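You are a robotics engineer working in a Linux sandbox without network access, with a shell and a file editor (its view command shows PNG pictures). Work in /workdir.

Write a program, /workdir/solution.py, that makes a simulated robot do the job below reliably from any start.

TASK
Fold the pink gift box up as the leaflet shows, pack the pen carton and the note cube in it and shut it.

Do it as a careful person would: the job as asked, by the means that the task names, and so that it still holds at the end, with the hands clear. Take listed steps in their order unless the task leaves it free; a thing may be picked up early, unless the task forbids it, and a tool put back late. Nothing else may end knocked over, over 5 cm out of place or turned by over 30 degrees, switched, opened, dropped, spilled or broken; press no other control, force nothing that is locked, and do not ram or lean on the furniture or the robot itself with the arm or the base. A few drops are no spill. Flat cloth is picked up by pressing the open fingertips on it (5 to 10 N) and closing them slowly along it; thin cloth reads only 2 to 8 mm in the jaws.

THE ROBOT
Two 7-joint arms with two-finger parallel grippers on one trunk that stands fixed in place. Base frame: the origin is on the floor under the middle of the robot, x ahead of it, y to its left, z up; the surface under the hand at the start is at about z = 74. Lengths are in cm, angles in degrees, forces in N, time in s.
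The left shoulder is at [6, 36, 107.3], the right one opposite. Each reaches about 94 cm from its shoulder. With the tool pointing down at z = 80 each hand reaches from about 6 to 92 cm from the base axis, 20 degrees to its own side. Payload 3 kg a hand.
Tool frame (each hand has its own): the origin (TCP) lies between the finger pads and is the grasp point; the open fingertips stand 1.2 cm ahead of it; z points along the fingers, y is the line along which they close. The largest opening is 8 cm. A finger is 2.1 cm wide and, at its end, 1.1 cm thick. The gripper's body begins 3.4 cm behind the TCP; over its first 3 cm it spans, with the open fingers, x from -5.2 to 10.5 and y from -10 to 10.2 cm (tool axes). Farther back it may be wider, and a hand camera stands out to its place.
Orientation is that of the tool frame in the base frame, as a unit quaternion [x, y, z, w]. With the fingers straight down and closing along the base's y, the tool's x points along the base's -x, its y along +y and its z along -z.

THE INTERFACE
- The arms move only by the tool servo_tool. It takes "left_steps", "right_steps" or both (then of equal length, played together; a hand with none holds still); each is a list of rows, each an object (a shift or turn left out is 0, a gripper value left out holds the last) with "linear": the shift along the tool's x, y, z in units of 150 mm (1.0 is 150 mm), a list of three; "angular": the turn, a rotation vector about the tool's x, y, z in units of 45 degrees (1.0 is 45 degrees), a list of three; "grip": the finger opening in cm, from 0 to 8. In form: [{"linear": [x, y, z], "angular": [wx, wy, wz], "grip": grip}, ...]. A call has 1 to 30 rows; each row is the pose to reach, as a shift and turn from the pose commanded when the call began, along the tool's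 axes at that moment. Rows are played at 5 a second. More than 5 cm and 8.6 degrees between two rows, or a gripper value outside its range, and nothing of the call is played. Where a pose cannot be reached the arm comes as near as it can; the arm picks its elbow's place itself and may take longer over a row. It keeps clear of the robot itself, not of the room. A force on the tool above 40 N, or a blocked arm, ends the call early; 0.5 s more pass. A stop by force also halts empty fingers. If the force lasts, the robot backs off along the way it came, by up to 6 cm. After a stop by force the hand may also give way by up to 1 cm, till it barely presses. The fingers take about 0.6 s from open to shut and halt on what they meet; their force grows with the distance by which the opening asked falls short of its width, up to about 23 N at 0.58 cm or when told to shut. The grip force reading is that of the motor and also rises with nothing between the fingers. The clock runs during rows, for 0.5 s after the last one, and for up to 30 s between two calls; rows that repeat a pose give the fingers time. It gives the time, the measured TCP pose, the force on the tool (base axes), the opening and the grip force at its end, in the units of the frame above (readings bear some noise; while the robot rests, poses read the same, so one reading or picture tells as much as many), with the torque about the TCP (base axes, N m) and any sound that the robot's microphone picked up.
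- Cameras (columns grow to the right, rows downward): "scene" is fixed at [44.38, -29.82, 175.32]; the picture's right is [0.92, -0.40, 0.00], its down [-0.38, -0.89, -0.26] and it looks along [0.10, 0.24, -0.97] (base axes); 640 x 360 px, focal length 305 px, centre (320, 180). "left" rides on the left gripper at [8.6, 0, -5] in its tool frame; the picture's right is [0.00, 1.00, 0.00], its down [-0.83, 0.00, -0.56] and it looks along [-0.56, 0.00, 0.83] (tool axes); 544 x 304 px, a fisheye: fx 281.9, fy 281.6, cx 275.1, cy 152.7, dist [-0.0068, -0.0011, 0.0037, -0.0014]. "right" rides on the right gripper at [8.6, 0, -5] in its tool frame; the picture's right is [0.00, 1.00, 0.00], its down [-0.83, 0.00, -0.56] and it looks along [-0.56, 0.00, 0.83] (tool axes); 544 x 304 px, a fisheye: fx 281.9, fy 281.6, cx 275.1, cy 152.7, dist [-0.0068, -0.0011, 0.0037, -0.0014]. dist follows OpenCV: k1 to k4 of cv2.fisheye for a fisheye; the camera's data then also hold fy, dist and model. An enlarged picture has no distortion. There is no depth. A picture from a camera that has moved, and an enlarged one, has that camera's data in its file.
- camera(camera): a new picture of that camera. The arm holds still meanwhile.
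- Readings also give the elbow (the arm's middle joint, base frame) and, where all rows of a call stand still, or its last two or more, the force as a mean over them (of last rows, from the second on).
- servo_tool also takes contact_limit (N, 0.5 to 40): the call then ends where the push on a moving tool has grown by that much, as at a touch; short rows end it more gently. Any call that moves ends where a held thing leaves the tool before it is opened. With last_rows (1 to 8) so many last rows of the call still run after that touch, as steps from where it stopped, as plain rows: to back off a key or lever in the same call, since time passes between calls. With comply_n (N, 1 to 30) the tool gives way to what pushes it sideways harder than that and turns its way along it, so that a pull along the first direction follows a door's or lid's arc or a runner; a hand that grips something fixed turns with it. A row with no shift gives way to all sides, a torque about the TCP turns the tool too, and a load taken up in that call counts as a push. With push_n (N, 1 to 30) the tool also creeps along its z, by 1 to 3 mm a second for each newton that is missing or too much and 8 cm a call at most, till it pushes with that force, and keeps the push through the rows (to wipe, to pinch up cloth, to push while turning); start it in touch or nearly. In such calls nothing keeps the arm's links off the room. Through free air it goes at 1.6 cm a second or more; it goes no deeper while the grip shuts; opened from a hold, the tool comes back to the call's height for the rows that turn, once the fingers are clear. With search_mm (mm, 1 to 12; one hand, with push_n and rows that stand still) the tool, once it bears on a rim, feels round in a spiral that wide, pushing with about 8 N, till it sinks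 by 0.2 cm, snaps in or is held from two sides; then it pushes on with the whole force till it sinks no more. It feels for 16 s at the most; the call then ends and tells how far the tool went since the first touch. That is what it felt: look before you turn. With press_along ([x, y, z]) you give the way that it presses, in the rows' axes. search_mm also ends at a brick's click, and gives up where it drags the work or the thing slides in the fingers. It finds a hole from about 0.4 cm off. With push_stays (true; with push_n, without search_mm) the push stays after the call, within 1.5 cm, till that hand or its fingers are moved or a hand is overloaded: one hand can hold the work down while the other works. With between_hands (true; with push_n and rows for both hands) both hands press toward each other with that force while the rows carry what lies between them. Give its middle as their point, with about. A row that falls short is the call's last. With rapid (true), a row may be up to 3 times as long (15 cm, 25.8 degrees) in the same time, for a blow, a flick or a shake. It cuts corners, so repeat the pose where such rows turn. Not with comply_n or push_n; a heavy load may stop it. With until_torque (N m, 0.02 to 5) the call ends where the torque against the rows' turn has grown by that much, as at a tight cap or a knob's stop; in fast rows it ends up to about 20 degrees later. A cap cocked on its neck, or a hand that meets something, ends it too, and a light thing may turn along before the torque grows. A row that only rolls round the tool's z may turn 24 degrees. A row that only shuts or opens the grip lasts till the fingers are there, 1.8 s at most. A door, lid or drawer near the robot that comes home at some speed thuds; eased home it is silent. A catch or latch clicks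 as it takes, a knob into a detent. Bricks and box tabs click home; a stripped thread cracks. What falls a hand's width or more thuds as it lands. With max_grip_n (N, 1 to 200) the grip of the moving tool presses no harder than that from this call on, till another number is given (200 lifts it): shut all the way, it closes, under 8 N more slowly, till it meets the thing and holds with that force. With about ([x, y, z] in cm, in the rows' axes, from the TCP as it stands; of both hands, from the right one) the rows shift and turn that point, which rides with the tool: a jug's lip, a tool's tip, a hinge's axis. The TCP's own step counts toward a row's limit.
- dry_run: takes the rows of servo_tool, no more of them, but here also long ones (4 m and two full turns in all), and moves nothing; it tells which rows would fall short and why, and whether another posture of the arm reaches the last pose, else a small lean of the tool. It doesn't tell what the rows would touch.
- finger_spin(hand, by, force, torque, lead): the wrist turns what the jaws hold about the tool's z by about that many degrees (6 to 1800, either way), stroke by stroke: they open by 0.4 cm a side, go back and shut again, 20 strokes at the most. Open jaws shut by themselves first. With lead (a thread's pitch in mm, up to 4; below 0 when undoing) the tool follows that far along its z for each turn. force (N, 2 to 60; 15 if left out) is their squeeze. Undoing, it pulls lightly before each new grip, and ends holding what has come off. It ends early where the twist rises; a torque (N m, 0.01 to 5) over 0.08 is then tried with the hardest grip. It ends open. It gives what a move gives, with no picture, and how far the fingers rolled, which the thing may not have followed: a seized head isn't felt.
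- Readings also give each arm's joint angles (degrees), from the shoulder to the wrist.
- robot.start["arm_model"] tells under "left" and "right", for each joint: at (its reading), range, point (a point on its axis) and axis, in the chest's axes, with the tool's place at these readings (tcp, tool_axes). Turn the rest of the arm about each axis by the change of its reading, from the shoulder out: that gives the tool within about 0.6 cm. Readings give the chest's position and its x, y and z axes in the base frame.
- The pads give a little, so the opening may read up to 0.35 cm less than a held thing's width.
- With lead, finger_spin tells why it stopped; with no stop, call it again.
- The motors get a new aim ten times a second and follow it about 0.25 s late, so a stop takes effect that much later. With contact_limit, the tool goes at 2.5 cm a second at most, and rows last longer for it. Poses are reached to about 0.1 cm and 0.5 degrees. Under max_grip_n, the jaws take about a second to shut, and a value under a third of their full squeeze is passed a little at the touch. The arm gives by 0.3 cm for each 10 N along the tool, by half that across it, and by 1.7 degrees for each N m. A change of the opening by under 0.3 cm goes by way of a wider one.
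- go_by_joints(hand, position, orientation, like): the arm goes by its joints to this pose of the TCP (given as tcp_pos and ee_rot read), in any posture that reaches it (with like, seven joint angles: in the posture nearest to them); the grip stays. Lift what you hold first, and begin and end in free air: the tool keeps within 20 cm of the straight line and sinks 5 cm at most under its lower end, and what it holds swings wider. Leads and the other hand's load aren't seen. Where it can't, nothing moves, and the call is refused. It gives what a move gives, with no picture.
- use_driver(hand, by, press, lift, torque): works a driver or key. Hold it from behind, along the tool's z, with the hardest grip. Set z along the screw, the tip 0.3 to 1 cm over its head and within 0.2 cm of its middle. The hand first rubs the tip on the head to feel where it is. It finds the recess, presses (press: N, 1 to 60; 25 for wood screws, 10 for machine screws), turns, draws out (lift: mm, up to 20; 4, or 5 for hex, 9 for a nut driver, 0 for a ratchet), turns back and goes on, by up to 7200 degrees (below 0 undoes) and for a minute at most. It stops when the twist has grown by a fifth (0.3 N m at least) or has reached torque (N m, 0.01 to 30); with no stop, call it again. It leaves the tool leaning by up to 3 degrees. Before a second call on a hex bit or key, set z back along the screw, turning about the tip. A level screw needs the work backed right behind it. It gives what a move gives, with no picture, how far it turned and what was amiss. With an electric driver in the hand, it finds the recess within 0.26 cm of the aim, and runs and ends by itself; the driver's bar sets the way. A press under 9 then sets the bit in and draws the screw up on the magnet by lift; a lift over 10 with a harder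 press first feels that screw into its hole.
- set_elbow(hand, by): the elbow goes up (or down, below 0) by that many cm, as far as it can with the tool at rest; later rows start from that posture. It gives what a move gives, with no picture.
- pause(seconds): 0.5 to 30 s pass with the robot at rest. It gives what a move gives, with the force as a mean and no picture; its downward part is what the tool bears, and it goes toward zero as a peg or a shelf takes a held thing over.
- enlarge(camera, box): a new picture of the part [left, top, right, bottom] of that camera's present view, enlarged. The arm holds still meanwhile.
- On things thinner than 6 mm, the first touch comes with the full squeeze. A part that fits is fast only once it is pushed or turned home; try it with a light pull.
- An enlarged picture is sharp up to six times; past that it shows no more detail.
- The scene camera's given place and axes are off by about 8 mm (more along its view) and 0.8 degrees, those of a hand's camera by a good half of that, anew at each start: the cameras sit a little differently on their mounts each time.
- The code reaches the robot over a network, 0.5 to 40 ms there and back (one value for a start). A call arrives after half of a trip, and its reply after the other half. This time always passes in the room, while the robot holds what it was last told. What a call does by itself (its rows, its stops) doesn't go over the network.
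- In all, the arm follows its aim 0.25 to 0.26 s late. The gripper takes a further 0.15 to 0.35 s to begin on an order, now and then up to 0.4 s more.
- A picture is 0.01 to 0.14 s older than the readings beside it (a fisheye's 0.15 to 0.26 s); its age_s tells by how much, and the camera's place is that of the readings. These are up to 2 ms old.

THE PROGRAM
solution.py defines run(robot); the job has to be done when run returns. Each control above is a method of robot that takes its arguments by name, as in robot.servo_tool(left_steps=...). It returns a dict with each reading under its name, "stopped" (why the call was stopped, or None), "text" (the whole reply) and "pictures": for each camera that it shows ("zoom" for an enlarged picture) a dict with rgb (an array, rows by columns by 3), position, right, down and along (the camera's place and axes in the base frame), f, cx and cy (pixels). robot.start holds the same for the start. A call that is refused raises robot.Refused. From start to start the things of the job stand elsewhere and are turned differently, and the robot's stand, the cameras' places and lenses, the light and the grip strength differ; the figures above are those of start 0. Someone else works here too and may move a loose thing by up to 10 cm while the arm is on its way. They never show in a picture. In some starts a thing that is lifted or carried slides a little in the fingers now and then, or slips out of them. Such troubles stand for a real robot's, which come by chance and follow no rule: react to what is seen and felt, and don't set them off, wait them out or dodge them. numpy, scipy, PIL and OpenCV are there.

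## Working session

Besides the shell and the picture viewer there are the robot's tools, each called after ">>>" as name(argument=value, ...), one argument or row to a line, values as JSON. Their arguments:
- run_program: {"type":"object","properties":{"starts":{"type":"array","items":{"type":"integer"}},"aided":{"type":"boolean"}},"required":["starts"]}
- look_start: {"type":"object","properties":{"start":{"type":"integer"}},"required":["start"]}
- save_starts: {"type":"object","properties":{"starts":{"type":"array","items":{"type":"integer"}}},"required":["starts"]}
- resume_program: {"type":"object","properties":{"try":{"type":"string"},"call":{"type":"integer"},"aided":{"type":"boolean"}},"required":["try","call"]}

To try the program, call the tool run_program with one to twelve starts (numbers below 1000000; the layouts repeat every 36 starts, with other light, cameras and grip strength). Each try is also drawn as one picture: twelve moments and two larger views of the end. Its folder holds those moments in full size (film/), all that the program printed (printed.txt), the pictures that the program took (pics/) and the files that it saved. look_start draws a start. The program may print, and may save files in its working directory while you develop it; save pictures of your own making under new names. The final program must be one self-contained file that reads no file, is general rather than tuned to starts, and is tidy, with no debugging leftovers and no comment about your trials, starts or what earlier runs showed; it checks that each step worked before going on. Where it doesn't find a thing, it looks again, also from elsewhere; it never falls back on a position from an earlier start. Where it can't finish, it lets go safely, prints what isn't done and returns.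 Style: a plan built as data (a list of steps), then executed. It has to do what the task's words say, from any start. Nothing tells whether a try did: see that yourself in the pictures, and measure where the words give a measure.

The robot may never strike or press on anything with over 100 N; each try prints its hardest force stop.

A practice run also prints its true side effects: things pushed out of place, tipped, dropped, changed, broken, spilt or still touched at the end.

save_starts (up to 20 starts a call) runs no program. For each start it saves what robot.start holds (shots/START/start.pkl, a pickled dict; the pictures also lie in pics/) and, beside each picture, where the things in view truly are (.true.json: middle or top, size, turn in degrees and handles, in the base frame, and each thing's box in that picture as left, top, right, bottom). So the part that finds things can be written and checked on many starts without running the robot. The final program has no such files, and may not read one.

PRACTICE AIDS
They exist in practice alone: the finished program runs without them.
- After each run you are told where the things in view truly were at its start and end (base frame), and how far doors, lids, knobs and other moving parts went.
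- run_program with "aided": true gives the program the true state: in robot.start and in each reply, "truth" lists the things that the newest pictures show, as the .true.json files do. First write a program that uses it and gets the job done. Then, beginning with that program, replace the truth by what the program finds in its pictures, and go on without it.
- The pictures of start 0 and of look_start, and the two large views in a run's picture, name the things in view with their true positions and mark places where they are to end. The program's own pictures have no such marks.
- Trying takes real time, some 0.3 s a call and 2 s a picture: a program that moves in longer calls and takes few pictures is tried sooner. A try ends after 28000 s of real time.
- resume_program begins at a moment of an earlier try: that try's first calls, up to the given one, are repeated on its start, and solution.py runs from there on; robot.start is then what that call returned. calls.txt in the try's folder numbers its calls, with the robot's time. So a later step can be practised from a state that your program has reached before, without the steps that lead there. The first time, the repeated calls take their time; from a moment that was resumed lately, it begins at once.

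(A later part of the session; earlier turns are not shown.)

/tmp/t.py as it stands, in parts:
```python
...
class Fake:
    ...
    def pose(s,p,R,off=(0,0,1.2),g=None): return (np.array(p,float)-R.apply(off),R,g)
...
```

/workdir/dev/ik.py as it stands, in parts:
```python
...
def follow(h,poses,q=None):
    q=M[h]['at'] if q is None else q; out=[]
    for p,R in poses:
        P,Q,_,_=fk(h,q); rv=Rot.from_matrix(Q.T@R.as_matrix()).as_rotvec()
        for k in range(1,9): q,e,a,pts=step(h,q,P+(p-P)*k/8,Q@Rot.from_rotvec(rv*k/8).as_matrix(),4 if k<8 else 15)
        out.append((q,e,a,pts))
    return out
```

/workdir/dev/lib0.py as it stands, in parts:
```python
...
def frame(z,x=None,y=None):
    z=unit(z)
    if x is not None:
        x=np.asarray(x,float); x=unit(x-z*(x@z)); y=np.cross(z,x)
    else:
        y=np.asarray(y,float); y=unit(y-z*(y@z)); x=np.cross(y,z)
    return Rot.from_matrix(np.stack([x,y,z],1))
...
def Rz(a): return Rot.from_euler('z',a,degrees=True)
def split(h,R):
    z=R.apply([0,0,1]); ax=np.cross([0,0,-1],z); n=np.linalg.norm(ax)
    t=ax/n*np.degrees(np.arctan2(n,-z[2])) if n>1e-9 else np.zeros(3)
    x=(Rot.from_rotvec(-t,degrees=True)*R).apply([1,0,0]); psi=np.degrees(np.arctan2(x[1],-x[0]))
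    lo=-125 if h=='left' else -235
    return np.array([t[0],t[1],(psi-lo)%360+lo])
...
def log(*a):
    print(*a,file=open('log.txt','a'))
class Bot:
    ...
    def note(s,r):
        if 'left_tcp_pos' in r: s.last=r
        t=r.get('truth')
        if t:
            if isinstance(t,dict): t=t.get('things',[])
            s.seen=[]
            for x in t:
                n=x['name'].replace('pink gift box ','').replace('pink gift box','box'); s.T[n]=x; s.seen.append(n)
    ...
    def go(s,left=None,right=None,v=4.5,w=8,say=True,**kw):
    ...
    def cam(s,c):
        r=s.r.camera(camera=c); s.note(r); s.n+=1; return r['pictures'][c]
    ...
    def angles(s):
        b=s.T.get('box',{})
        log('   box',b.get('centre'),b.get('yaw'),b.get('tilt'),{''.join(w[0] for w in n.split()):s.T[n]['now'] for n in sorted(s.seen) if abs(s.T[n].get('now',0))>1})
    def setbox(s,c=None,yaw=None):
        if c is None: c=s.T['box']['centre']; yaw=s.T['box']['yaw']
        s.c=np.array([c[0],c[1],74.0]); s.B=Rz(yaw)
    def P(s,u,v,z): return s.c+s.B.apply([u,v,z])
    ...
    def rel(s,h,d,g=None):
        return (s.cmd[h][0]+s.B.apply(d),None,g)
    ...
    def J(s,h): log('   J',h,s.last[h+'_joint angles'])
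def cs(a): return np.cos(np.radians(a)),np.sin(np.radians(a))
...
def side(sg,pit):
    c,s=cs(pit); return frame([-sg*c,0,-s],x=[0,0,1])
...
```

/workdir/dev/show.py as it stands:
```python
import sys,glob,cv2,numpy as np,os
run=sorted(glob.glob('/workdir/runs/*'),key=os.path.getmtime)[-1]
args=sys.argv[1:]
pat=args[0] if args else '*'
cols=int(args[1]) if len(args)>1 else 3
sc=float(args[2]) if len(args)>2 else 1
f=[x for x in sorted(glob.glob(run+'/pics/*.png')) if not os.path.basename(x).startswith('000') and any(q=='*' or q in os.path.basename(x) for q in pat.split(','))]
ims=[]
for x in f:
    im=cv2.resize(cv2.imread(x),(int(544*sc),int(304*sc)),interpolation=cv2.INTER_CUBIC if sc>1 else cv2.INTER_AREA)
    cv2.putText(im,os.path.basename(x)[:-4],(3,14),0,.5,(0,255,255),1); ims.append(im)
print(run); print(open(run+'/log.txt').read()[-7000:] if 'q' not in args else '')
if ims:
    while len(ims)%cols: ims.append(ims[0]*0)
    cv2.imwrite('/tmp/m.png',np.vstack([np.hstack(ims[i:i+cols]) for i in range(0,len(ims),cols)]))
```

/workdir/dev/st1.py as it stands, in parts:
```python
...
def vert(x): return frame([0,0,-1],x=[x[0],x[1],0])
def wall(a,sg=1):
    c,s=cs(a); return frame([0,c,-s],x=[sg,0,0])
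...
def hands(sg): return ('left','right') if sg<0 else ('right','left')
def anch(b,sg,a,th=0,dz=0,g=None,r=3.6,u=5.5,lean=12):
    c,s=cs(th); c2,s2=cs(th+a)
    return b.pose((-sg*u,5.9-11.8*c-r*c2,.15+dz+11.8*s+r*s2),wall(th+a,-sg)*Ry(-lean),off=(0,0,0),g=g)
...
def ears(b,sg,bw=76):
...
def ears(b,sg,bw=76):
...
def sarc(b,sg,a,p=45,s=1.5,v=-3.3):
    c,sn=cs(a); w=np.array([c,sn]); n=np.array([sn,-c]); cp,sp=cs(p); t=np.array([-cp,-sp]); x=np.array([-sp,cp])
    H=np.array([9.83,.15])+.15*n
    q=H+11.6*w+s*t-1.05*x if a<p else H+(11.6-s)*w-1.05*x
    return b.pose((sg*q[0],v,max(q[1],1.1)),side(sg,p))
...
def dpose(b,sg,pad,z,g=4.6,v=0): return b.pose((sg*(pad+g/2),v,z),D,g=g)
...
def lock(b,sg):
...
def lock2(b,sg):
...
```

```bash
cd /workdir
cat >> dev/st1.py <<'E'
def Dt(t): c,s=cs(t); return frame([0,s,-c],x=[0,-1,0])
E
sed -n '88,94p' runs/036_start8/calls.txt
cat dev/st1.py - <<'E' | dev/mk.sh
def run(robot):
    b=Bot(robot); sg=1; W,A=hands(sg); S=side(sg,45); T=Dt(15)
    ca=lambda: b.setbox([43,12.4,0],-92); cw=lambda: b.setbox([43.1,11.0,0],-92)
    b.cam('right'); cw()
    b.go(**{W:[b.pose((28,-3,12),side(1,70)),b.pose((26,-2,12),T),b.pose((15,-2.35,3),T),b.pose((11,-2.35,2.4),T)]}); b.angles()
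    b.go(**{W:[b.pose((7.6,-2.35,2.4),T)]},v=.4,contact_limit=7); b.angles(); b.note(robot.pause(seconds=4))
    b.go(**{W:[b.pose((14,-2.35,2.4),T),b.pose((14,1.9,2.4),T),b.pose((11,1.9,2.4),T)]},v=2); b.angles()
    b.go(**{W:[b.pose((7,1.9,2.4),T)]},v=.4,contact_limit=7); b.angles(); b.note(robot.pause(seconds=4))
    b.go(**{W:[b.pose((14,1.9,2.4),T),b.pose((26,-2,12),T),b.pose((28,-3,12),side(1,70)),b.pose((25,-3.6,4),S)]}); b.angles()
    ca(); b.go(**{A:[anch(b,sg,a,th) for a,th in((87,0),(86,5),(85,10),(85,15),(85,20))]},say=False)
    cw(); b.go(**{W:[b.pose((sg*24,-3.5,4),S),b.pose((sg*24,-3.5,1.1),S),b.pose((sg*21.1,-3.5,1.1),S)]},v=1); b.angles()
    ca(); b.go(**{A:[anch(b,sg,a,th,dz) for a,th,dz in((85,15,0),(85,10,0),(85,5,-.1),(85,0,-.2),(85,0,-.2))]}); b.cam(W); b.angles(); cw()
    for a0,a1 in ((16,28),(28,40),(40,56),(56,90)):
        r=b.go(**{W:[sarc(b,sg,a) for a in range(a0,a1,4)]}); b.angles()
    if b.T['right outer wall']['now']<60: return
    b.go(**{W:[sarc(b,sg,a) for a in [88,88,88]+list(range(80,35,-10))]+[b.pose((sg*24,-3,9),S)]},say=False)
    def E(a): c,s=cs(a); return dpose(b,sg,9.83+11.5*c+1.25,.15+11.5*s-1.3,v=-1)
    b.go(**{W:[b.pose((sg*27,0,11),D,g=4.6),E(25)]+[E(a) for a in range(30,86,5)]}); b.angles()
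    b.go(**{W:[dpose(b,sg,*x,v=-1) for x in((10.85,10.3),(9.3,10),(7.9,9.1),(7,7.8),(6.7,6.8))]},v=.6); b.angles()
    lock2(b,sg); b.cam(A)
E
```

```text
88 223.8 s servo_tool
89 224.9 s servo_tool
90 225.8 s servo_tool
91 230.4 s pause
92 232.9 s servo_tool
93 234.5 s servo_tool
94 236.6 s servo_tool
```

>>> resume_program(
  try="036_start8",
  call=92,
  aided=true,
)

```text
start 8: the program ran to its end; ended at 293 s after 25 calls; force stops 0; side effects: desk set front is still touched; desk set right roll is still touched; picture: runs/037_start8/film.png
truly, at the start (base frame, cm): pink gift box middle [44.5, 6.1, 74.1], turned -93.0 degrees; pen carton middle [66.5, 27.7, 74.8], turned -132.0 degrees; pink gift box inside top [44.9, 6.1, 74.3], turned -93.0 degrees; note cube middle [40.2, -30.6, 75.2], turned 105.0 degrees; pink gift box right back ear middle [52.4, -6.4, 74.1], turned to 0.0 degrees (shut 90.0, open 0.0); pink gift box right inner wall middle [43.6, -12.6, 74.1], turned to 0.0 degrees (shut 90.0, open 0.0); pink gift box right lid wing middle [61.3, -5.5, 74.1], turned to 0.0 degrees (shut 90.0, open 0.0); pink gift box right wall top middle [43.7, -9.6, 74.1], turned to 0.0 degrees (shut 90.0, open 0.0); pink gift box right outer wall middle [43.9, -6.5, 74.1], turned to -0.0 degrees (shut 90.0, open 0.0); pink gift box left inner wall middle [45.5, 24.8, 74.1], turned to 0.0 degrees (shut 90.0, open 0.0); pink gift box left back ear middle [53.6, 17.8, 74.1], turned to 0.0 degrees (shut 90.0, open 0.0); pink gift box left wall top middle [45.3, 21.8, 74.1], turned to 0.0 degrees (shut 90.0, open 0.0); pink gift box back wall middle [53.2, 5.7, 74.1], turned to -0.0 degrees (shut 90.0, open 0.0); pink gift box left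 lid wing middle [62.3, 15.9, 74.1], turned to 0.0 degrees (shut 90.0, open 0.0); pink gift box left outer wall middle [45.2, 18.7, 74.1], turned to -0.0 degrees (shut 90.0, open 0.0); pink gift box lid middle [61.7, 5.3, 74.1], turned to -0.0 degrees (shut 90.0, open 0.0)
truly, at the end (base frame, cm): pink gift box middle [43.1, 11.4, 74.3], turned -92.0 degrees; pen carton middle [66.5, 27.7, 74.8], turned -132.0 degrees; note cube middle [40.2, -30.6, 75.2], turned 105.0 degrees; pink gift box right outer wall middle [42.8, 1.5, 76.9], turned to 89.5 degrees (shut 90.0, open 0.0); pink gift box right inner wall middle [42.8, 2.2, 77.1], turned to 98.5 degrees (shut 90.0, open 0.0); pink gift box right front ear middle [39.3, 1.9, 77.0], turned to 89.5 degrees (shut 90.0, open 0.0); pink gift box right wall top middle [42.8, 1.7, 79.7], turned to 80.7 degrees (shut 90.0, open 0.0); pink gift box left front ear middle [39.8, 20.9, 77.3], turned to 89.5 degrees (shut 90.0, open 0.0); pink gift box right back ear middle [46.4, 1.7, 77.0], turned to 89.5 degrees (shut 90.0, open 0.0); pink gift box left inner wall middle [43.3, 20.5, 77.4], turned to 98.7 degrees (shut 90.0, open 0.0); pink gift box front wall middle [36.9, 11.5, 77.0], turned to 84.8 degrees (shut 90.0, open 0.0); pink gift box left outer wall middle [43.4, 21.2, 77.3], turned to 89.5 degrees (shut 90.0, open 0.0); pink gift box left wall top middle [43.3, 20.8, 80.0], turned to 80.5 degrees (shut 90.0, open 0.0); pink gift box left back ear middle [46.9, 20.7, 77.3], turned to 89.5 degrees (shut 90.0, open 0.0); pink gift box back wall middle [49.2, 11.1, 77.1], turned to 84.6 degrees (shut 90.0, open 0.0); pink gift box right lid wing middle [49.7, 0.3, 85.5], turned to 1.2 degrees (shut 90.0, open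 0.0)
truly, parts that move: pink gift box right back ear turns from 90 (shut) to 0 (open) degrees: 0 at the start, -1.7 to 132.6 on the way, 89.5 at the end; pink gift box right inner wall turns from 90 (shut) to 0 (open) degrees: 0 at the start, 0 to 110.2 on the way, 98.5 at the end; pink gift box right lid wing turns from 90 (shut) to 0 (open) degrees: 0 at the start, 0 to 3.3 on the way, 1.2 at the end; pink gift box right wall top turns from 90 (shut) to 0 (open) degrees: 0 at the start, -0.3 to 91.6 on the way, 80.7 at the end; pink gift box right outer wall turns from 90 (shut) to 0 (open) degrees: -0 at the start, -0 to 90.5 on the way, 89.5 at the end; pink gift box left inner wall turns from 90 (shut) to 0 (open) degrees: 0 at the start, 0 to 100.2 on the way, 98.7 at the end; pink gift box left back ear turns from 90 (shut) to 0 (open) degrees: 0 at the start, 0 to 89.5 on the way, 89.5 at the end; pink gift box left wall top turns from 90 (shut) to 0 (open) degrees: 0 at the start, 0 to 80.5 on the way, 80.5 at the end
```

```bash
cd /workdir && python3 dev/show.py 'left,right' 2 1 | sed -E "s/'l(be|fe|iw|ow|wt)': [0-9.]+, //g"
```

```text
/workdir/runs/037_start8
#2 r tip=[10.93 -2.21  2.23] e=0.24 F=[ 0.9 -0.2 -0.7] g=0.0
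   box [43.0, 10.9, 74.2] -92.0 0 {'fw': 88.5, 'rbe': 59.6, 'rfe': 115.9}
#3 r tip=[ 8.04 -2.34  2.41] e=0.00 F=[ 1.5  0.3 -0.3] g=0.0 TOUCH
   box [43.0, 11.0, 74.2] -92.0 0 {'bw': 89.2, 'fw': 88.4, 'rbe': 59.6, 'rfe': 152.4}
#4 r tip=[11.09  2.    2.44] e=0.14 F=[ 1.6 -3.1  2.5] g=0.0
   box [43.7, 11.5, 74.2] -88.0 0 {'fw': 88.1, 'rbe': 79.6, 'rfe': 91.9}
#5 r tip=[7.41 1.98 2.44] e=0.00 F=[ 0.4 -0.3  0.4] g=0.0 heard: click, click TOUCH
   box [43.3, 11.2, 74.2] -91.0 0 {'bw': 90.1, 'fw': 88.1, 'rbe': 132.6, 'rfe': 88.8}
#6 r tip=[25.03 -3.58  3.98] e=0.04 F=[-0.4 -0.6  0. ] g=0.0
   box [43.2, 11.3, 74.2] -91.0 0 {'bw': 90.1, 'fw': 88.4, 'lwt': 80.4}
#8 r tip=[21.11 -3.44  0.99] e=0.12 F=[-1.   0.1  0.5] g=0.0
   box [43.7, 11.4, 76.9] -91.0 17 {'bw': 90.1, 'fw': 88.4, 'rbe': 70.7, 'rfe': 88.7}
#9 l tip=[-5.48 -5.98  2.44] e=0.28 F=[-0.   0.6 -0.1] g=0.29
   box [43.1, 11.4, 74.8] -91.0 3 {'bw': 90.1, 'fw': 88.4, 'rbe': 70.7, 'rfe': 88.7, 'riw': 2.9, 'row': 6.6, 'rwt': 3.4}
#11 r tip=[20.26 -3.4   2.88] e=0.14 F=[ 2.8 -0.2  0.7] g=0.0
   box [43.2, 11.5, 74.8] -91.0 3 {'bw': 89.4, 'fw': 88.4, 'rbe': 70.9, 'rfe': 88.7, 'riw': 9.9, 'row': 9.8, 'rwt': 10.9}
#12 r tip=[19.   -3.26  4.9 ] e=0.15 F=[ 0.1 -0.4 -1.3] g=0.0
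   box [43.2, 11.4, 74.8] -91.0 3 {'bw': 86.2, 'fw': 88.4, 'rbe': 72.2, 'rfe': 88.7, 'riw': 10.7, 'row': 20.6, 'rwt': 12.1}
#13 r tip=[16.93 -3.39  7.21] e=0.11 F=[ 1.7 -0.3 -1.4] g=0.0
   box [43.1, 11.4, 74.8] -91.0 3 {'fw': 88.3, 'rbe': 78.7, 'rfe': 88.7, 'riw': 8.0, 'row': 40.9, 'rwt': 9.2}
#14 r tip=[11.19 -3.19  9.44] e=0.16 F=[4.4 0.9 0.3] g=0.0
   box [43.2, 11.6, 74.7] -90.0 3 {'fw': 88.3, 'rbe': 87.6, 'rfe': 88.7, 'riw': 6.3, 'rlw': 3.3, 'row': 78.8, 'rwt': 7.3}
#16 r tip=[14.42 -1.05 10.23] e=0.10 F=[ 1.   0.  -0.5] g=4.63
   box [43.1, 11.4, 74.8] -91.0 3 {'fw': 88.3, 'rbe': 88.5, 'rfe': 89.0, 'riw': 4.6, 'rlw': 1.2, 'row': 84.0, 'rwt': 5.4}
#17 r tip=[ 8.99 -1.    6.79] e=0.02 F=[1.9 2.  1.2] g=4.61
   box [43.1, 11.4, 74.6] -91.0 3 {'fw': 88.1, 'rbe': 90.1, 'rfe': 90.1, 'riw': 11.7, 'rlw': 1.2, 'row': 90.5, 'rwt': 71.3}
#18 r tip=[ 8.68 -0.94  2.57] e=0.07 F=[-1.   0.4  1.8] g=4.65
   box [43.1, 11.4, 74.3] -91.0 1 {'fw': 85.1, 'rbe': 89.6, 'rfe': 89.7, 'riw': 52.4, 'rlw': 1.2, 'row': 90.1, 'rwt': 91.6}
#19 r tip=[ 8.89 -0.95  2.53] e=0.15 F=[-2.2  0.1  1. ] g=3.05
   box [43.1, 11.3, 74.4] -92.0 1 {'fw': 84.9, 'rbe': 89.3, 'rfe': 89.3, 'riw': 65.0, 'rlw': 1.2, 'row': 88.7, 'rwt': 91.6}
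#20 r tip=[ 8.82 -0.95  1.23] e=0.16 F=[-2.5 -0.2  3.2] g=3.06
   box [43.1, 11.3, 74.3] -92.0 1 {'bw': 84.6, 'fw': 84.9, 'rbe': 89.4, 'rfe': 89.4, 'riw': 70.8, 'row': 88.9, 'rwt': 91.5}
#21 r tip=[ 9.21 -0.97  1.42] e=0.33 F=[-1.3 -1.   8. ] g=0.89
   box [43.1, 11.3, 74.3] -92.0 1 {'bw': 84.6, 'fw': 84.8, 'rbe': 89.9, 'rfe': 89.9, 'riw': 110.2, 'row': 90.4, 'rwt': 69.8}
#22 r tip=[ 9.37 -0.98  1.24] e=0.14 F=[-1.5  0.1  4.7] g=2.97 heard: click, click
   box [43.1, 11.4, 74.3] -92.0 1 {'bw': 84.6, 'fw': 84.8, 'rbe': 89.5, 'rfe': 89.5, 'riw': 98.5, 'row': 89.5, 'rwt': 80.7}
```

```bash
cd /workdir
tail -2 runs/037_start8/calls.txt
cat >> dev/st1.py <<'E'
def wing(b,sg,hold=6,gend=0):
    W,A=hands(sg); S=side(sg,35); g=5.5
    def F(u,v,z,g=g): return b.pose((sg*(u+.6),v+1.1+g/2,z),S,g=g)
    b.go(**{W:[b.pose((sg*22,6,14),S,g=g),F(18,8.2,11.5),F(12.3,8.2,11.5)]}); b.J(W); b.cam(W); b.angles()
    for seg in (((12.3,6,11.5),(12.2,4.6,11.5)),((11.8,3.4,11.5),(11,2.4,11.8)),((9.9,1.8,12.4),(8.6,1.8,13)),((7.4,2,13),(6.3,2.3,13))):
        b.go(**{W:[F(*x) for x in seg]+[(None,)]},v=.7); b.angles()
    b.go(**{W:[b.pose((sg*6.9,6.3,13),S,g=x) for x in (5,4,3,2,gend,gend,gend,gend,gend)]}); b.angles()
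    b.note(b.r.pause(seconds=hold)); b.angles(); log(b.last[W+'_finger_gap'])
    b.go(**{W:[b.pose((sg*6.9,5,13),S,g=5)]*3+[b.pose((sg*16,5,16),S)]},v=2); b.cam(W); b.angles()
E
cat dev/st1.py - <<'E' | dev/mk.sh
def run(robot):
    b=Bot(robot); sg=1; W,A=hands(sg)
    b.setbox([43.1,11.4,0],-92)
    b.go(**{W:[b.rel(W,(0,0,7)),b.pose((26,-2,12),D),b.pose((26,-2,14),side(1,60))]})
    wing(b,sg)
E
```

```text
116 293.3 s servo_tool
117 293.3 s camera
```

>>> resume_program(
  try="037_start8",
  call=116,
  aided=true,
)

```text
start 8: the program ran to its end; ended at 319 s after 11 calls; force stops 0; side effects: desk set front is still touched; picture: runs/038_start8/film.png
truly, at the start (base frame, cm): pink gift box middle [44.5, 6.1, 74.1], turned -93.0 degrees; pen carton middle [66.5, 27.7, 74.8], turned -132.0 degrees; pink gift box inside top [44.9, 6.1, 74.3], turned -93.0 degrees; note cube middle [40.2, -30.6, 75.2], turned 105.0 degrees; pink gift box right back ear middle [52.4, -6.4, 74.1], turned to 0.0 degrees (shut 90.0, open 0.0); pink gift box right inner wall middle [43.6, -12.6, 74.1], turned to 0.0 degrees (shut 90.0, open 0.0); pink gift box right lid wing middle [61.3, -5.5, 74.1], turned to 0.0 degrees (shut 90.0, open 0.0); pink gift box right wall top middle [43.7, -9.6, 74.1], turned to 0.0 degrees (shut 90.0, open 0.0); pink gift box right outer wall middle [43.9, -6.5, 74.1], turned to -0.0 degrees (shut 90.0, open 0.0); pink gift box left inner wall middle [45.5, 24.8, 74.1], turned to 0.0 degrees (shut 90.0, open 0.0); pink gift box left back ear middle [53.6, 17.8, 74.1], turned to 0.0 degrees (shut 90.0, open 0.0); pink gift box left wall top middle [45.3, 21.8, 74.1], turned to 0.0 degrees (shut 90.0, open 0.0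); pink gift box back wall middle [53.2, 5.7, 74.1], turned to -0.0 degrees (shut 90.0, open 0.0); pink gift box left lid wing middle [62.3, 15.9, 74.1], turned to 0.0 degrees (shut 90.0, open 0.0); pink gift box left outer wall middle [45.2, 18.7, 74.1], turned to -0.0 degrees (shut 90.0, open 0.0); pink gift box lid middle [61.7, 5.3, 74.1], turned to -0.0 degrees (shut 90.0, open 0.0)
truly, at the end (base frame, cm): pink gift box middle [43.2, 11.1, 74.7], turned -91.0 degrees; pen carton middle [66.5, 27.7, 74.8], turned -132.0 degrees; note cube middle [40.2, -30.6, 75.2], turned 105.0 degrees; pink gift box left inner wall middle [43.4, 20.4, 77.2], turned to 98.4 degrees (shut 90.0, open 0.0); pink gift box left outer wall middle [43.4, 21.1, 77.0], turned to 89.5 degrees (shut 90.0, open 0.0); pink gift box front wall middle [37.0, 11.3, 77.4], turned to 84.3 degrees (shut 90.0, open 0.0); pink gift box left wall top middle [43.4, 20.8, 79.8], turned to 80.8 degrees (shut 90.0, open 0.0); pink gift box right lid wing middle [47.2, 3.2, 86.3], turned to 102.3 degrees (shut 90.0, open 0.0); pink gift box left back ear middle [46.7, 20.7, 76.9], turned to 89.5 degrees (shut 90.0, open 0.0); pink gift box right wall top middle [43.1, 1.8, 80.6], turned to 78.4 degrees (shut 90.0, open 0.0); pink gift box back wall middle [49.1, 11.1, 77.3], turned to 89.0 degrees (shut 90.0, open 0.0); pink gift box right back ear middle [46.4, 1.7, 77.7], turned to 89.5 degrees (shut 90.0, open 0.0); pink gift box right outer wall middle [43.0, 1.4, 77.8], turned to 89.6 degrees (shut 90.0, open 0.0); pink gift box left lid wing middle [49.5, 22.2, 85.5], turned to 0.5 degrees (shut 90.0, open 0.0); pink gift box right inner wall middle [43.1, 2.1, 78.0], turned to 100.7 degrees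 (shut 90.0, open 0.0); pink gift box lid middle [49.3, 11.5, 85.8], turned to 0.9 degrees (shut 90.0, open 0.0)
truly, parts that move: pink gift box right back ear turns from 90 (shut) to 0 (open) degrees: 0 at the start, 0 to 129.7 on the way, 89.5 at the end; pink gift box right inner wall turns from 90 (shut) to 0 (open) degrees: 0 at the start, 0 to 100.7 on the way, 100.7 at the end; pink gift box right lid wing turns from 90 (shut) to 0 (open) degrees: 0 at the start, 0 to 172 on the way, 102.3 at the end; pink gift box right wall top turns from 90 (shut) to 0 (open) degrees: 0 at the start, -0.3 to 89.4 on the way, 78.4 at the end; pink gift box right outer wall turns from 90 (shut) to 0 (open) degrees: -0 at the start, -0 to 90.4 on the way, 89.6 at the end; pink gift box left inner wall turns from 90 (shut) to 0 (open) degrees: 0 at the start, 0 to 99.7 on the way, 98.4 at the end; pink gift box left back ear turns from 90 (shut) to 0 (open) degrees: 0 at the start, 0 to 89.7 on the way, 89.5 at the end; pink gift box left wall top turns from 90 (shut) to 0 (open) degrees: 0 at the start, 0 to 80.8 on the way, 80.8 at the end
```

```bash
cd /workdir && sed -i "s/^print(run); print(open(run+'\/log.txt').read()\[-7000:\]/import re\nprint(run); print(re.sub(r\"'[lr](be|fe|iw|ow|wt)': [0-9.]+,? ?\" if 'x' in args else '^\$','',open(run+'\/log.txt').read())[-7000:]/" dev/show.py && python3 dev/show.py 'left,right' 2 1 x
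```

```text
/workdir/runs/038_start8
#1 r tip=[26.03 -1.97 13.7 ] e=0.30 F=[-0.2 -0.2  0.2] g=3.01
#2 r tip=[12.78 11.93 11.06] e=0.47 F=[ 1.2 -0.2 -0.4] g=5.5
   J right [-21.1, 37.1, 50.4, 125.4, 74.5, 24.1, 40.6]
   box [43.2, 11.4, 74.3] -91.0 1 {'bw': 85.0, 'fw': 84.7, }
#4 r tip=[12.89  8.53 11.34] e=0.20 F=[1.4 2.2 1.1] g=5.47
   box [43.1, 11.3, 74.4] -91.0 1 {'bw': 90.1, 'fw': 85.7, 'l': 6.1, 'rlw': 11.0, }
#5 r tip=[11.63  6.28 11.6 ] e=0.20 F=[ 2.3  1.9 -0.3] g=5.45
   box [43.3, 11.4, 74.8] -90.0 3 {'bw': 91.4, 'fw': 87.7, 'l': 4.8, 'rlw': 47.5, }
#6 r tip=[ 9.15  5.65 12.86] e=0.15 F=[ 2.1  0.2 -1. ] g=5.49
   box [43.3, 11.2, 75.2] -90.0 5 {'bw': 91.4, 'fw': 88.9, 'l': -1.3, 'rlw': 86.3, }
#7 r tip=[ 6.85  6.13 12.82] e=0.19 F=[ 1.3 -0.1  1.1] g=5.49
   box [43.3, 11.2, 74.7] -90.0 3 {'bw': 91.4, 'fw': 84.9, 'l': -2.0, 'rlw': 125.6, }
#8 r tip=[ 6.95  6.28 12.91] e=0.11 F=[2.3 0.6 1. ] g=0.44
   box [43.2, 11.2, 74.7] -91.0 3 {'bw': 87.9, 'fw': 84.0, 'l': 2.9, 'rlw': 172.0, }
   box [43.2, 11.2, 74.7] -91.0 3 {'bw': 87.9, 'fw': 84.0, 'l': 2.9, 'rlw': 172.0, }
0.44
#9 r tip=[15.98  4.93 15.76] e=0.26 F=[-0.6  0.5  0. ] g=4.96
   box [43.2, 11.1, 74.6] -91.0 2 {'bw': 89.0, 'fw': 84.3, 'rlw': 102.3, }
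```

```bash
cd /workdir
cat dev/ik.py; tail -1 runs/038_start8/calls.txt
```

```text
import numpy as np,pickle
from scipy.spatial.transform import Rotation as Rot
from scipy.optimize import least_squares
S=pickle.load(open('/workdir/shots/0/start.pkl','rb'))
M=S['arm_model']; CH=np.array([0,0,107.3])
def rod(a,t):
    K=np.array([[0,-a[2],a[1]],[a[2],0,-a[0]],[-a[1],a[0],0]]); return np.eye(3)+np.sin(t)*K+(1-np.cos(t))*K@K
def fk(h,q):
    m=M[h]; R=np.eye(3); t=np.zeros(3); pts=[]; ax=[]
    for i in range(7):
        a=np.array(m['axis'][i]); a=a/np.linalg.norm(a); p=np.array(m['point'][i])
        pts.append(R@p+t+CH); ax.append(R@a)
        r=rod(a,np.radians(q[i]-m['at'][i])); t=R@(p-r@p)+t; R=R@r
    return R@np.array(m['tcp'])+t+CH,R@np.array(m['tool_axes']).T,np.array(pts),np.array(ax)
def step(h,q,p,R,n=30,null=.3):
    rg=np.array(M[h]['range'],float); mid=rg.mean(1); half=(rg[:,1]-rg[:,0])/2; q=np.array(q,float)
    for k in range(n):
        P,Q,pts,ax=fk(h,q)
        e=np.r_[(p-P)/30,Rot.from_matrix(R@Q.T).as_rotvec()]
        J=np.vstack([np.cross(ax,P-pts).T/30,ax.T]); Jp=J.T@np.linalg.inv(J@J.T+1e-3*np.eye(6))
        x=(q-mid)/half; g=-x**7*null
        dq=Jp@e+(np.eye(7)-np.linalg.pinv(J)@J)@g
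        q=np.clip(q+np.degrees(np.clip(dq,-.2,.2)),rg[:,0]+2,rg[:,1]-2)
    P,Q,pts,ax=fk(h,q)
    return q,np.linalg.norm(P-p),np.degrees(Rot.from_matrix(R@Q.T).magnitude()),pts
def follow(h,poses,q=None):
    q=M[h]['at'] if q is None else q; out=[]
    for p,R in poses:
        P,Q,_,_=fk(h,q); rv=Rot.from_matrix(Q.T@R.as_matrix()).as_rotvec()
        for k in range(1,9): q,e,a,pts=step(h,q,P+(p-P)*k/8,Q@Rot.from_rotvec(rv*k/8).as_matrix(),4 if k<8 else 15)
        out.append((q,e,a,pts))
    return out
127 318.6 s camera
```

```bash
cd /workdir && cat > /tmp/t.py <<'E'
exec(open('/workdir/dev/geo.py').read()); from ik import *
B=Rz(-90)
for h,sg in(('left',-1),('right',1)):
  for x in (44,55):
    for camsg in (1,-1):
        c=np.array([x,8,74]); P=[]
        for t in (0,30,45,55,65,75,85):
            R=B*wall(90-t,camsg); P.append((c+B.apply([sg*5,10,18])-R.apply([0,0,1.2]),R))
        o=follow(h,P); print(h,x,'cam',camsg,[f'{e:.1f}/{a:.0f}' for q,e,a,_ in o],o[3][0].round(),o[5][0].round())
print(M['left']['range'])
E
python3 /tmp/t.py
```

```text
left 44 cam 1 ['0.0/0', '0.0/0', '0.0/0', '0.0/0', '0.0/0', '0.8/2', '6.0/16'] [121.  71. -75. 138. 133.  16.  38.] [129.  97. -70. 136. 159.  13.  40.]
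left 44 cam -1 ['0.0/0', '0.0/0', '0.0/0', '0.0/0', '0.0/0', '0.0/0', '0.0/0'] [  23.    5.    5.  142. -127.   29.   57.] [  25.    8.   11.  149. -138.   57.   73.]
left 55 cam 1 ['0.0/0', '0.0/0', '0.0/0', '0.0/0', '0.0/0', '0.6/1', '5.1/10'] [100.  68. -71. 120. 130.  15.  32.] [108.  97. -76. 120. 162.  16.  29.]
left 55 cam -1 ['0.0/0', '0.0/0', '0.0/0', '0.0/0', '0.0/0', '0.0/0', '0.0/0'] [  31.   19.  -10.  122. -128.   20.   55.] [  22.   19.    5.  130. -145.   49.   71.]
right 44 cam 1 ['0.0/0', '0.0/0', '0.0/0', '0.0/0', '0.0/0', '0.0/0', '0.0/0'] [  49.   17.   -5.  126. -101.   35.   44.] [  57.   20.   -7.  129. -117.   56.   63.]
right 44 cam -1 ['0.0/0', '0.0/0', '0.0/0', '0.0/0', '0.0/0', '0.0/0', '0.0/0'] [120.  70. -68. 125.  83.   6.  92.] [119.  85. -65. 115. 117. -11.  70.]
right 55 cam 1 ['0.0/0', '0.0/0', '0.0/0', '0.0/0', '0.0/0', '0.0/0', '0.0/0'] [ 53.  30. -20. 109. -96.  22.  37.] [  64.   33.  -25.  112. -119.   41.   65.]
right 55 cam -1 ['0.0/0', '0.0/0', '0.0/0', '0.0/0', '0.0/0', '0.0/0', '2.7/5'] [101.  71. -65. 109.  82.   6.  86.] [102.  89. -68.  98. 122.  -8.  61.]
[[-164.0, 164.0], [-99.0, 99.0], [-164.0, 164.0], [6.0, 174.0], [-164.0, 164.0], [-33.0, 179.0], [-209.0, 119.0]]
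```

```bash
cd /workdir && cat >> dev/st1.py <<'E'
def fgrip(b,sg,lam,t,r=1.2,g=None,u=5):
    c,s=cs(lam); ct,st=cs(t); Hv=np.interp(lam,(80,90),(6.42,5.95))
    return b.pose((sg*u,Hv+11.45*c-r*st,5.63+11.45*s+r*ct),wall(90-t,sg),g=g)
E
cat dev/st1.py - <<'E' | dev/mk.sh
def run(robot):
    b=Bot(robot); b.setbox([43.2,11.1,0],-91); sg=-1; W,A=hands(sg)
    b.go(left=[b.rel('left',(0,0,0),g=4)]*4+[b.rel('left',(-1.5,-.5,7)),b.pose((-22,-8,16),vert((-1,0)))],right=[b.pose((24,-6,18),side(1,70))],v=3); b.cam('right'); b.angles(); b.setbox()
    b.go(left=[b.pose((-24,-6,16),D),b.pose((-26,0,16),side(-1,60))],right=[b.pose((20,-9,18),D),b.pose((14,-9,16),vert((1,0))),anch(b,sg,87,r=10,g=4,u=2.5),anch(b,sg,87,u=2.5)]); b.angles()
    b.go(right=[anch(b,sg,87,g=0,u=2.5)]*4+[anch(b,sg,88,dz=-.45,u=2.5)]*3); b.angles()
    wing(b,sg,hold=1)
    b.go(left=[b.pose((-22,0,26),side(-1,70)),b.pose((-20,0,28),D),b.pose((-14,4,28),vert((-1,0)),g=5),fgrip(b,sg,88,0,r=7),fgrip(b,sg,88,0)]); b.J(W); b.angles()
    b.go(left=[fgrip(b,sg,88,0,g=0)]*5); b.cam(W); b.angles()
    for seg in (((87,8),(86,16),(85,24),(84,32)),((82,40),(80,48),(78,55)),((75,62),(72,68)),((68,72),(66,75))):
        b.go(left=[fgrip(b,sg,*x) for x in seg]+[(None,)]); b.angles()
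    b.J(W)
    b.go(left=[fgrip(b,sg,72,65),fgrip(b,sg,76,50),fgrip(b,sg,76,45,g=4),(None,),(None,),fgrip(b,sg,76,45,r=9)],v=2); b.cam(W); b.angles()
E
```

```text
(no output)
```

>>> resume_program(
  try="038_start8",
  call=127,
  aided=true,
)

```text
start 8: the program ran to its end; ended at 362 s after 20 calls; force stops 1, the hardest at 40 N; side effects: desk set front is still touched; desk set flap is still touched; picture: runs/039_start8/film.png
truly, at the start (base frame, cm): pink gift box middle [44.5, 6.1, 74.1], turned -93.0 degrees; pen carton middle [66.5, 27.7, 74.8], turned -132.0 degrees; pink gift box inside top [44.9, 6.1, 74.3], turned -93.0 degrees; note cube middle [40.2, -30.6, 75.2], turned 105.0 degrees; pink gift box right back ear middle [52.4, -6.4, 74.1], turned to 0.0 degrees (shut 90.0, open 0.0); pink gift box right inner wall middle [43.6, -12.6, 74.1], turned to 0.0 degrees (shut 90.0, open 0.0); pink gift box right lid wing middle [61.3, -5.5, 74.1], turned to 0.0 degrees (shut 90.0, open 0.0); pink gift box right wall top middle [43.7, -9.6, 74.1], turned to 0.0 degrees (shut 90.0, open 0.0); pink gift box right outer wall middle [43.9, -6.5, 74.1], turned to -0.0 degrees (shut 90.0, open 0.0); pink gift box left inner wall middle [45.5, 24.8, 74.1], turned to 0.0 degrees (shut 90.0, open 0.0); pink gift box left back ear middle [53.6, 17.8, 74.1], turned to 0.0 degrees (shut 90.0, open 0.0); pink gift box left wall top middle [45.3, 21.8, 74.1], turned to 0.0 degrees (shut 90.0, open 0.0); pink gift box back wall middle [53.2, 5.7, 74.1], turned to -0.0 degrees (shut 90.0, open 0.0); pink gift box left lid wing middle [62.3, 15.9, 74.1], turned to 0.0 degrees (shut 90.0, open 0.0); pink gift box left outer wall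 middle [45.2, 18.7, 74.1], turned to -0.0 degrees (shut 90.0, open 0.0); pink gift box lid middle [61.7, 5.3, 74.1], turned to -0.0 degrees (shut 90.0, open 0.0)
truly, at the end (base frame, cm): pink gift box middle [43.5, 9.8, 74.2], turned -91.0 degrees; pen carton middle [66.5, 27.7, 74.8], turned -132.0 degrees; pink gift box inside top [43.9, 9.8, 74.3], turned -91.0 degrees; note cube middle [40.2, -30.6, 75.2], turned 105.0 degrees; pink gift box front wall middle [37.5, 9.9, 76.9], turned to 87.4 degrees (shut 90.0, open 0.0); pink gift box tuck flap middle [49.8, 9.8, 92.5], turned to 58.6 degrees (shut 90.0, open 0.0); pink gift box left lid wing middle [51.0, 20.5, 85.5], turned to 0.7 degrees (shut 90.0, open 0.0); pink gift box right front ear middle [40.0, 0.4, 76.9], turned to 89.5 degrees (shut 90.0, open 0.0); pink gift box lid middle [50.8, 9.7, 85.3], turned to -1.2 degrees (shut 90.0, open 0.0); pink gift box right inner wall middle [43.4, 0.7, 77.1], turned to 101.0 degrees (shut 90.0, open 0.0); pink gift box right wall top middle [43.4, 0.3, 79.8], turned to 78.1 degrees (shut 90.0, open 0.0); pink gift box right outer wall middle [43.4, 0.0, 76.9], turned to 89.6 degrees (shut 90.0, open 0.0); pink gift box left inner wall middle [43.6, 19.0, 77.1], turned to 98.2 degrees (shut 90.0, open 0.0); pink gift box left wall top middle [43.7, 19.4, 79.7], turned to 81.0 degrees (shut 90.0, open 0.0); pink gift box back wall middle [49.7, 9.8, 76.9], turned to 83.6 degrees (shut 90.0, open 0.0); pink gift box left outer wall middle [43.6, 19.7, 76.9], turned to 89.5 degrees (shut 90.0, open 0.0)
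truly, parts that move: pink gift box right back ear turns from 90 (shut) to 0 (open) degrees: 0 at the start, 0 to 89.5 on the way, 89.5 at the end; pink gift box right inner wall turns from 90 (shut) to 0 (open) degrees: 0 at the start, 0 to 101 on the way, 101 at the end; pink gift box right lid wing turns from 90 (shut) to 0 (open) degrees: 0 at the start, 0 to 172 on the way, 102.5 at the end; pink gift box right wall top turns from 90 (shut) to 0 (open) degrees: 0 at the start, 0 to 79.1 on the way, 78.1 at the end; pink gift box right outer wall turns from 90 (shut) to 0 (open) degrees: -0 at the start, -0 to 89.6 on the way, 89.6 at the end; pink gift box left inner wall turns from 90 (shut) to 0 (open) degrees: 0 at the start, 0 to 98.7 on the way, 98.2 at the end; pink gift box left back ear turns from 90 (shut) to 0 (open) degrees: 0 at the start, 0 to 89.5 on the way, 89.5 at the end; pink gift box left wall top turns from 90 (shut) to 0 (open) degrees: 0 at the start, 0 to 81 on the way, 81 at the end
```

```bash
cd /workdir && python3 dev/show.py 'left,right' 2 1 x
```

```text
/workdir/runs/039_start8
#1 l tip=[-22.04  -8.03  16.06] e=0.08 F=[-0.9 -0.5 -1. ] g=3.97 r tip=[24.08 -5.92 18.19] e=0.22 F=[-0.1  0.3  0.6] g=4.99
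   box [43.2, 11.3, 74.1] -91.0 0 {'rlw': 102.5, }
#3 l tip=[-25.93  -0.04  15.91] e=0.12 F=[-0.2  0.4  0. ] g=3.97 r tip=[ 2.17 -5.95  2.64] e=0.13 F=[-0.4  0.2  0.2] g=3.95
   box [44.6, 10.7, 74.1] -83.0 0 {'bw': 91.3, 'fw': 84.2, }
#4 r tip=[ 2.2  -5.9   2.64] e=0.52 F=[ 0.7 -2.1  9.9] g=0.31
   box [43.3, 9.9, 74.1] -91.0 0 {'bw': 91.2, 'fw': 88.1, }
#5 l tip=[-12.8   11.97  11.36] e=0.19 F=[ 0.3 -0.1 -0.3] g=5.46
   J left [-67.5, 47.7, 65.0, 134.9, 22.1, 33.2, 61.4]
   box [43.3, 9.9, 74.1] -91.0 0 {'bw': 91.2, 'fw': 88.1, }
#7 l tip=[-12.8    8.46  11.45] e=0.05 F=[-0.7 -0.3  0. ] g=5.46
   box [43.3, 9.9, 74.1] -91.0 0 {'bw': 91.2, 'fw': 88.1, }
#8 l tip=[-11.61   6.22  11.72] e=0.08 F=[ 0.  -0.8 -0.2] g=5.46
   box [43.3, 9.9, 74.1] -91.0 0 {'bw': 91.2, 'fw': 88.1, }
#9 l tip=[-9.18  5.59 12.95] e=0.08 F=[ 0.2  0.2 -0.2] g=5.46
   box [43.3, 9.9, 74.1] -91.0 0 {'bw': 91.2, 'fw': 88.1, }
#10 l tip=[-7.14  6.25 12.98] e=0.26 F=[-5.9  0.2  2.8] g=5.46
   box [43.5, 9.6, 74.1] -92.0 0 {'fw': 88.1, 'llw': 1.2, }
#11 l tip=[-7.06  6.34 13.04] e=0.17 F=[-3.2 -0.1  3.3] g=0.25
   box [43.5, 9.6, 74.1] -92.0 0 {'fw': 88.0, 'llw': 1.8, 'l': -1.1, }
   box [43.5, 9.6, 74.1] -92.0 0 {'fw': 88.0, 'llw': 1.8, }
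0.25
#12 l tip=[-16.06   4.87  16.07] e=0.16 F=[-0.5 -0.  -0.4] g=4.98
   box [43.4, 9.7, 74.2] -92.0 0 {'bw': 91.4, 'fw': 88.1, }
#14 l tip=[-10.96   4.78  26.71] e=0.06 F=[-0.1 -0.7  0.8] g=4.98
#15 l tip=[-4.95  6.45 18.29] e=0.06 F=[ 0.  -0.3 -0.4] g=4.98
   J left [-63.1, 22.6, 86.9, 138.3, -32.7, 45.7, -43.2]
   box [43.4, 9.8, 74.2] -91.0 0 {'bw': 91.4, 'fw': 88.1, 'l': 1.1, }
#16 l tip=[-4.98  6.44 18.32] e=0.05 F=[-0.7 -0.4  1.4] g=0.27
   box [43.4, 9.8, 74.1] -91.0 0 {'bw': 91.3, 'fw': 88.1, 'l': -3.1, 'tf': 1.6}
#18 l tip=[-4.98  6.64 18.11] e=0.16 F=[-0.2 -1.3  5.6] g=0.27
   box [43.5, 9.8, 74.1] -91.0 0 {'bw': 87.0, 'fw': 87.9, 'tf': 35.0}
#19 l tip=[-5.06  7.53 17.73] e=0.00 F=[ 0.6 -0.4  5.3] g=0.27 stopped in row 4 (left hand): the force on the tool passed its limit at 40 N (the readings are from after the 
```

```bash
cd /workdir && ls runs/039_start8/film; python3 - <<'E'
import cv2,glob,numpy as np
f=sorted(glob.glob('/workdir/runs/039_start8/film/*'))
im=cv2.imread('/workdir/runs/039_start8/film.png'); cv2.imwrite('/tmp/m.png',im[400:])
E
```

```text
00_291s.png
01_291s.png
02_310s.png
03_310s.png
04_310s.png
05_329s.png
06_329s.png
07_347s.png
08_347s.png
09_347s.png
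10_362s.png
11_362s.png
```

View /tmp/m.png

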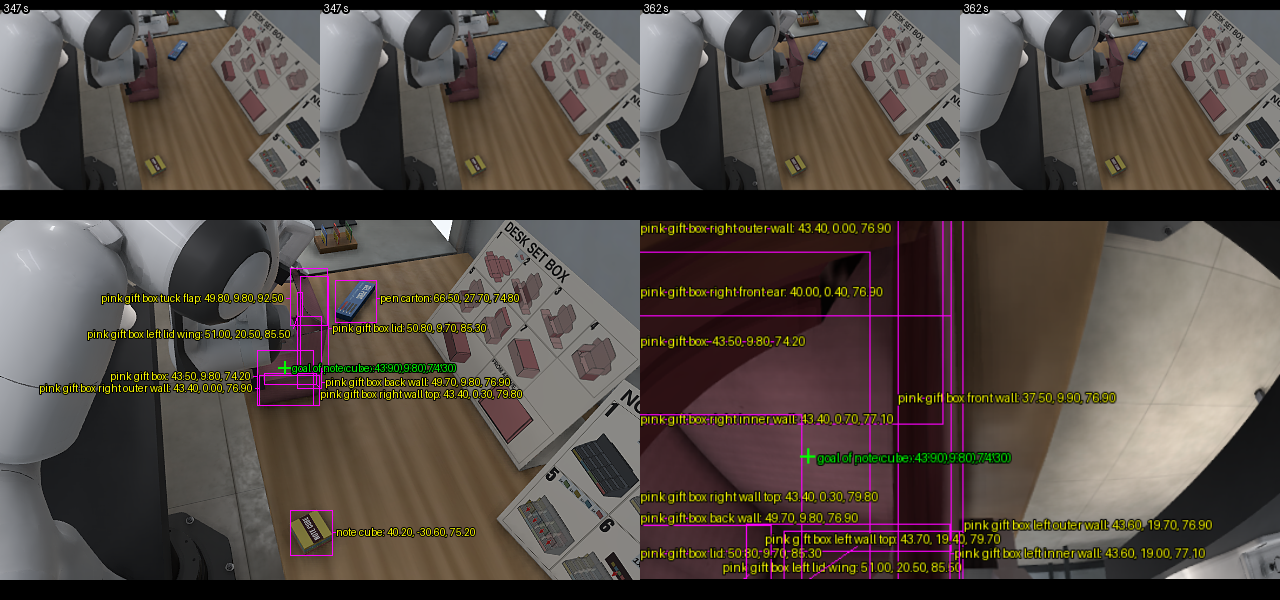

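```bash
cd /workdir
cat >> dev/st1.py <<'E'
def pick(b,h,name,psi0,z,g0,sym):
    t=b.T[name]; c=t['centre']; a=t['yaw']
    Rs=[frame([0,0,-1],x=[*cs(a+k*sym),0]) for k in range(360//sym)]
    R=min(Rs,key=lambda R:abs(split(h,R)[2]-psi0)); P=lambda zz:(np.array([c[0],c[1],74+zz+1.2]),R)
    b.go(**{h:[(*P(14),g0),P(z)]},say=False); b.go(**{h:[(*P(z),0)]*5}); b.go(**{h:[P(12)]},v=3)
    b.note(b.r.pause(seconds=1.5)); log('weight',b.last[h+'_contact_force'])
def pack(b):
    R=wall(62,-1); h='left'
    pick(b,h,'pen carton',90,.7,7,180)
    b.go(left=[b.pose((-24,-6,16),vert((-1,0))),b.pose((-16,-9,14),R),b.pose((0,-9,14),R),b.pose((0,-4,8.5),R)],v=3); b.J(h)
    b.go(left=[b.pose((0,-1.7,6),R),b.pose((0,-.5,4.3),R),(None,)],v=.7); b.cam('scene'); b.angles(); log(b.T['pen carton'])
    b.go(left=[(None,None,4.9)]*4+[b.pose((0,-2,7),R),b.pose((0,-7,14),R)],v=1.5); b.cam(h); b.angles(); log(b.T['pen carton'])
    b.go(left=[b.pose((-6,-12,16),vert((-1,0)),g=6),b.pose((-4,-12,16),D),b.pose((0,-3.8,10),D),b.pose((0,-3.8,1.3),D)],v=3)
    b.go(left=[b.pose((0,.25,1.3),D),(None,)],v=.5); b.angles()
    b.go(left=[b.pose((0,-1,1.5),D),b.pose((0,-2,12),D),b.pose((-26,-8,16),D)],v=3); b.cam('scene'); b.angles(); log(b.T['pen carton'])
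    h='right'; pick(b,h,'note cube',0,1,7.6,90)
    b.go(right=[b.pose((20,-4,14),D),b.pose((0,-1.8,12),D),b.pose((0,-1.8,5),D)],v=3); b.go(right=[b.pose((0,-1.8,1.3),D),(None,)],v=.7); b.angles()
    b.go(right=[(None,None,6.5)]*4+[b.pose((0,-2,12),D),b.pose((26,-8,16),D)],v=3); b.cam('scene'); b.angles(); log(b.T['note cube'])
def flapfold(b,sg=-1):
    W,A=hands(sg); f=lambda *a,**k: fgrip(b,sg,*a,u=0,**k)
    b.go(**{W:[b.pose((sg*22,-4,28),D),b.pose((sg*14,4,28),vert((sg,0)),g=5),f(88,0,r=7),f(88,0)]}); b.J(W); b.angles()
    b.go(**{W:[f(88,0,g=0)]*5}); b.cam(W); b.angles()
    for seg in (((88,8),(88,16),(88,24),(88,32)),((88,40),(88,48),(88,55)),((88,62),(88,68)),((88,72),(88,76),(88,80))):
        b.go(**{W:[f(*x) for x in seg]+[(None,)]}); b.angles()
    b.J(W); b.note(b.r.pause(seconds=3))
    b.go(**{W:[f(88,65),f(88,50),f(88,45,g=4),(None,),(None,),f(88,45,r=9)]},v=2); b.cam(W); b.angles()
E
cat dev/st1.py - <<'E' | dev/mk.sh
def run(robot):
    b=Bot(robot); b.setbox([43.3,9.9,0],-91); sg=-1; W,A=hands(sg)
    b.cam('scene'); b.cam('left')
    wing(b,sg,hold=1)
    b.go(right=[b.rel('right',(0,0,0),g=4)]*4+[b.rel('right',(.5,-.3,7)),b.pose((6,-13,16),vert((1,0))),b.pose((24,-12,16),D)],left=[b.pose((-24,2,20),side(-1,70)),b.pose((-26,4,20),D)],v=3); b.cam('scene'); b.angles(); b.setbox()
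    pack(b); b.setbox()
    flapfold(b)
E
```

```text
(no output)
```

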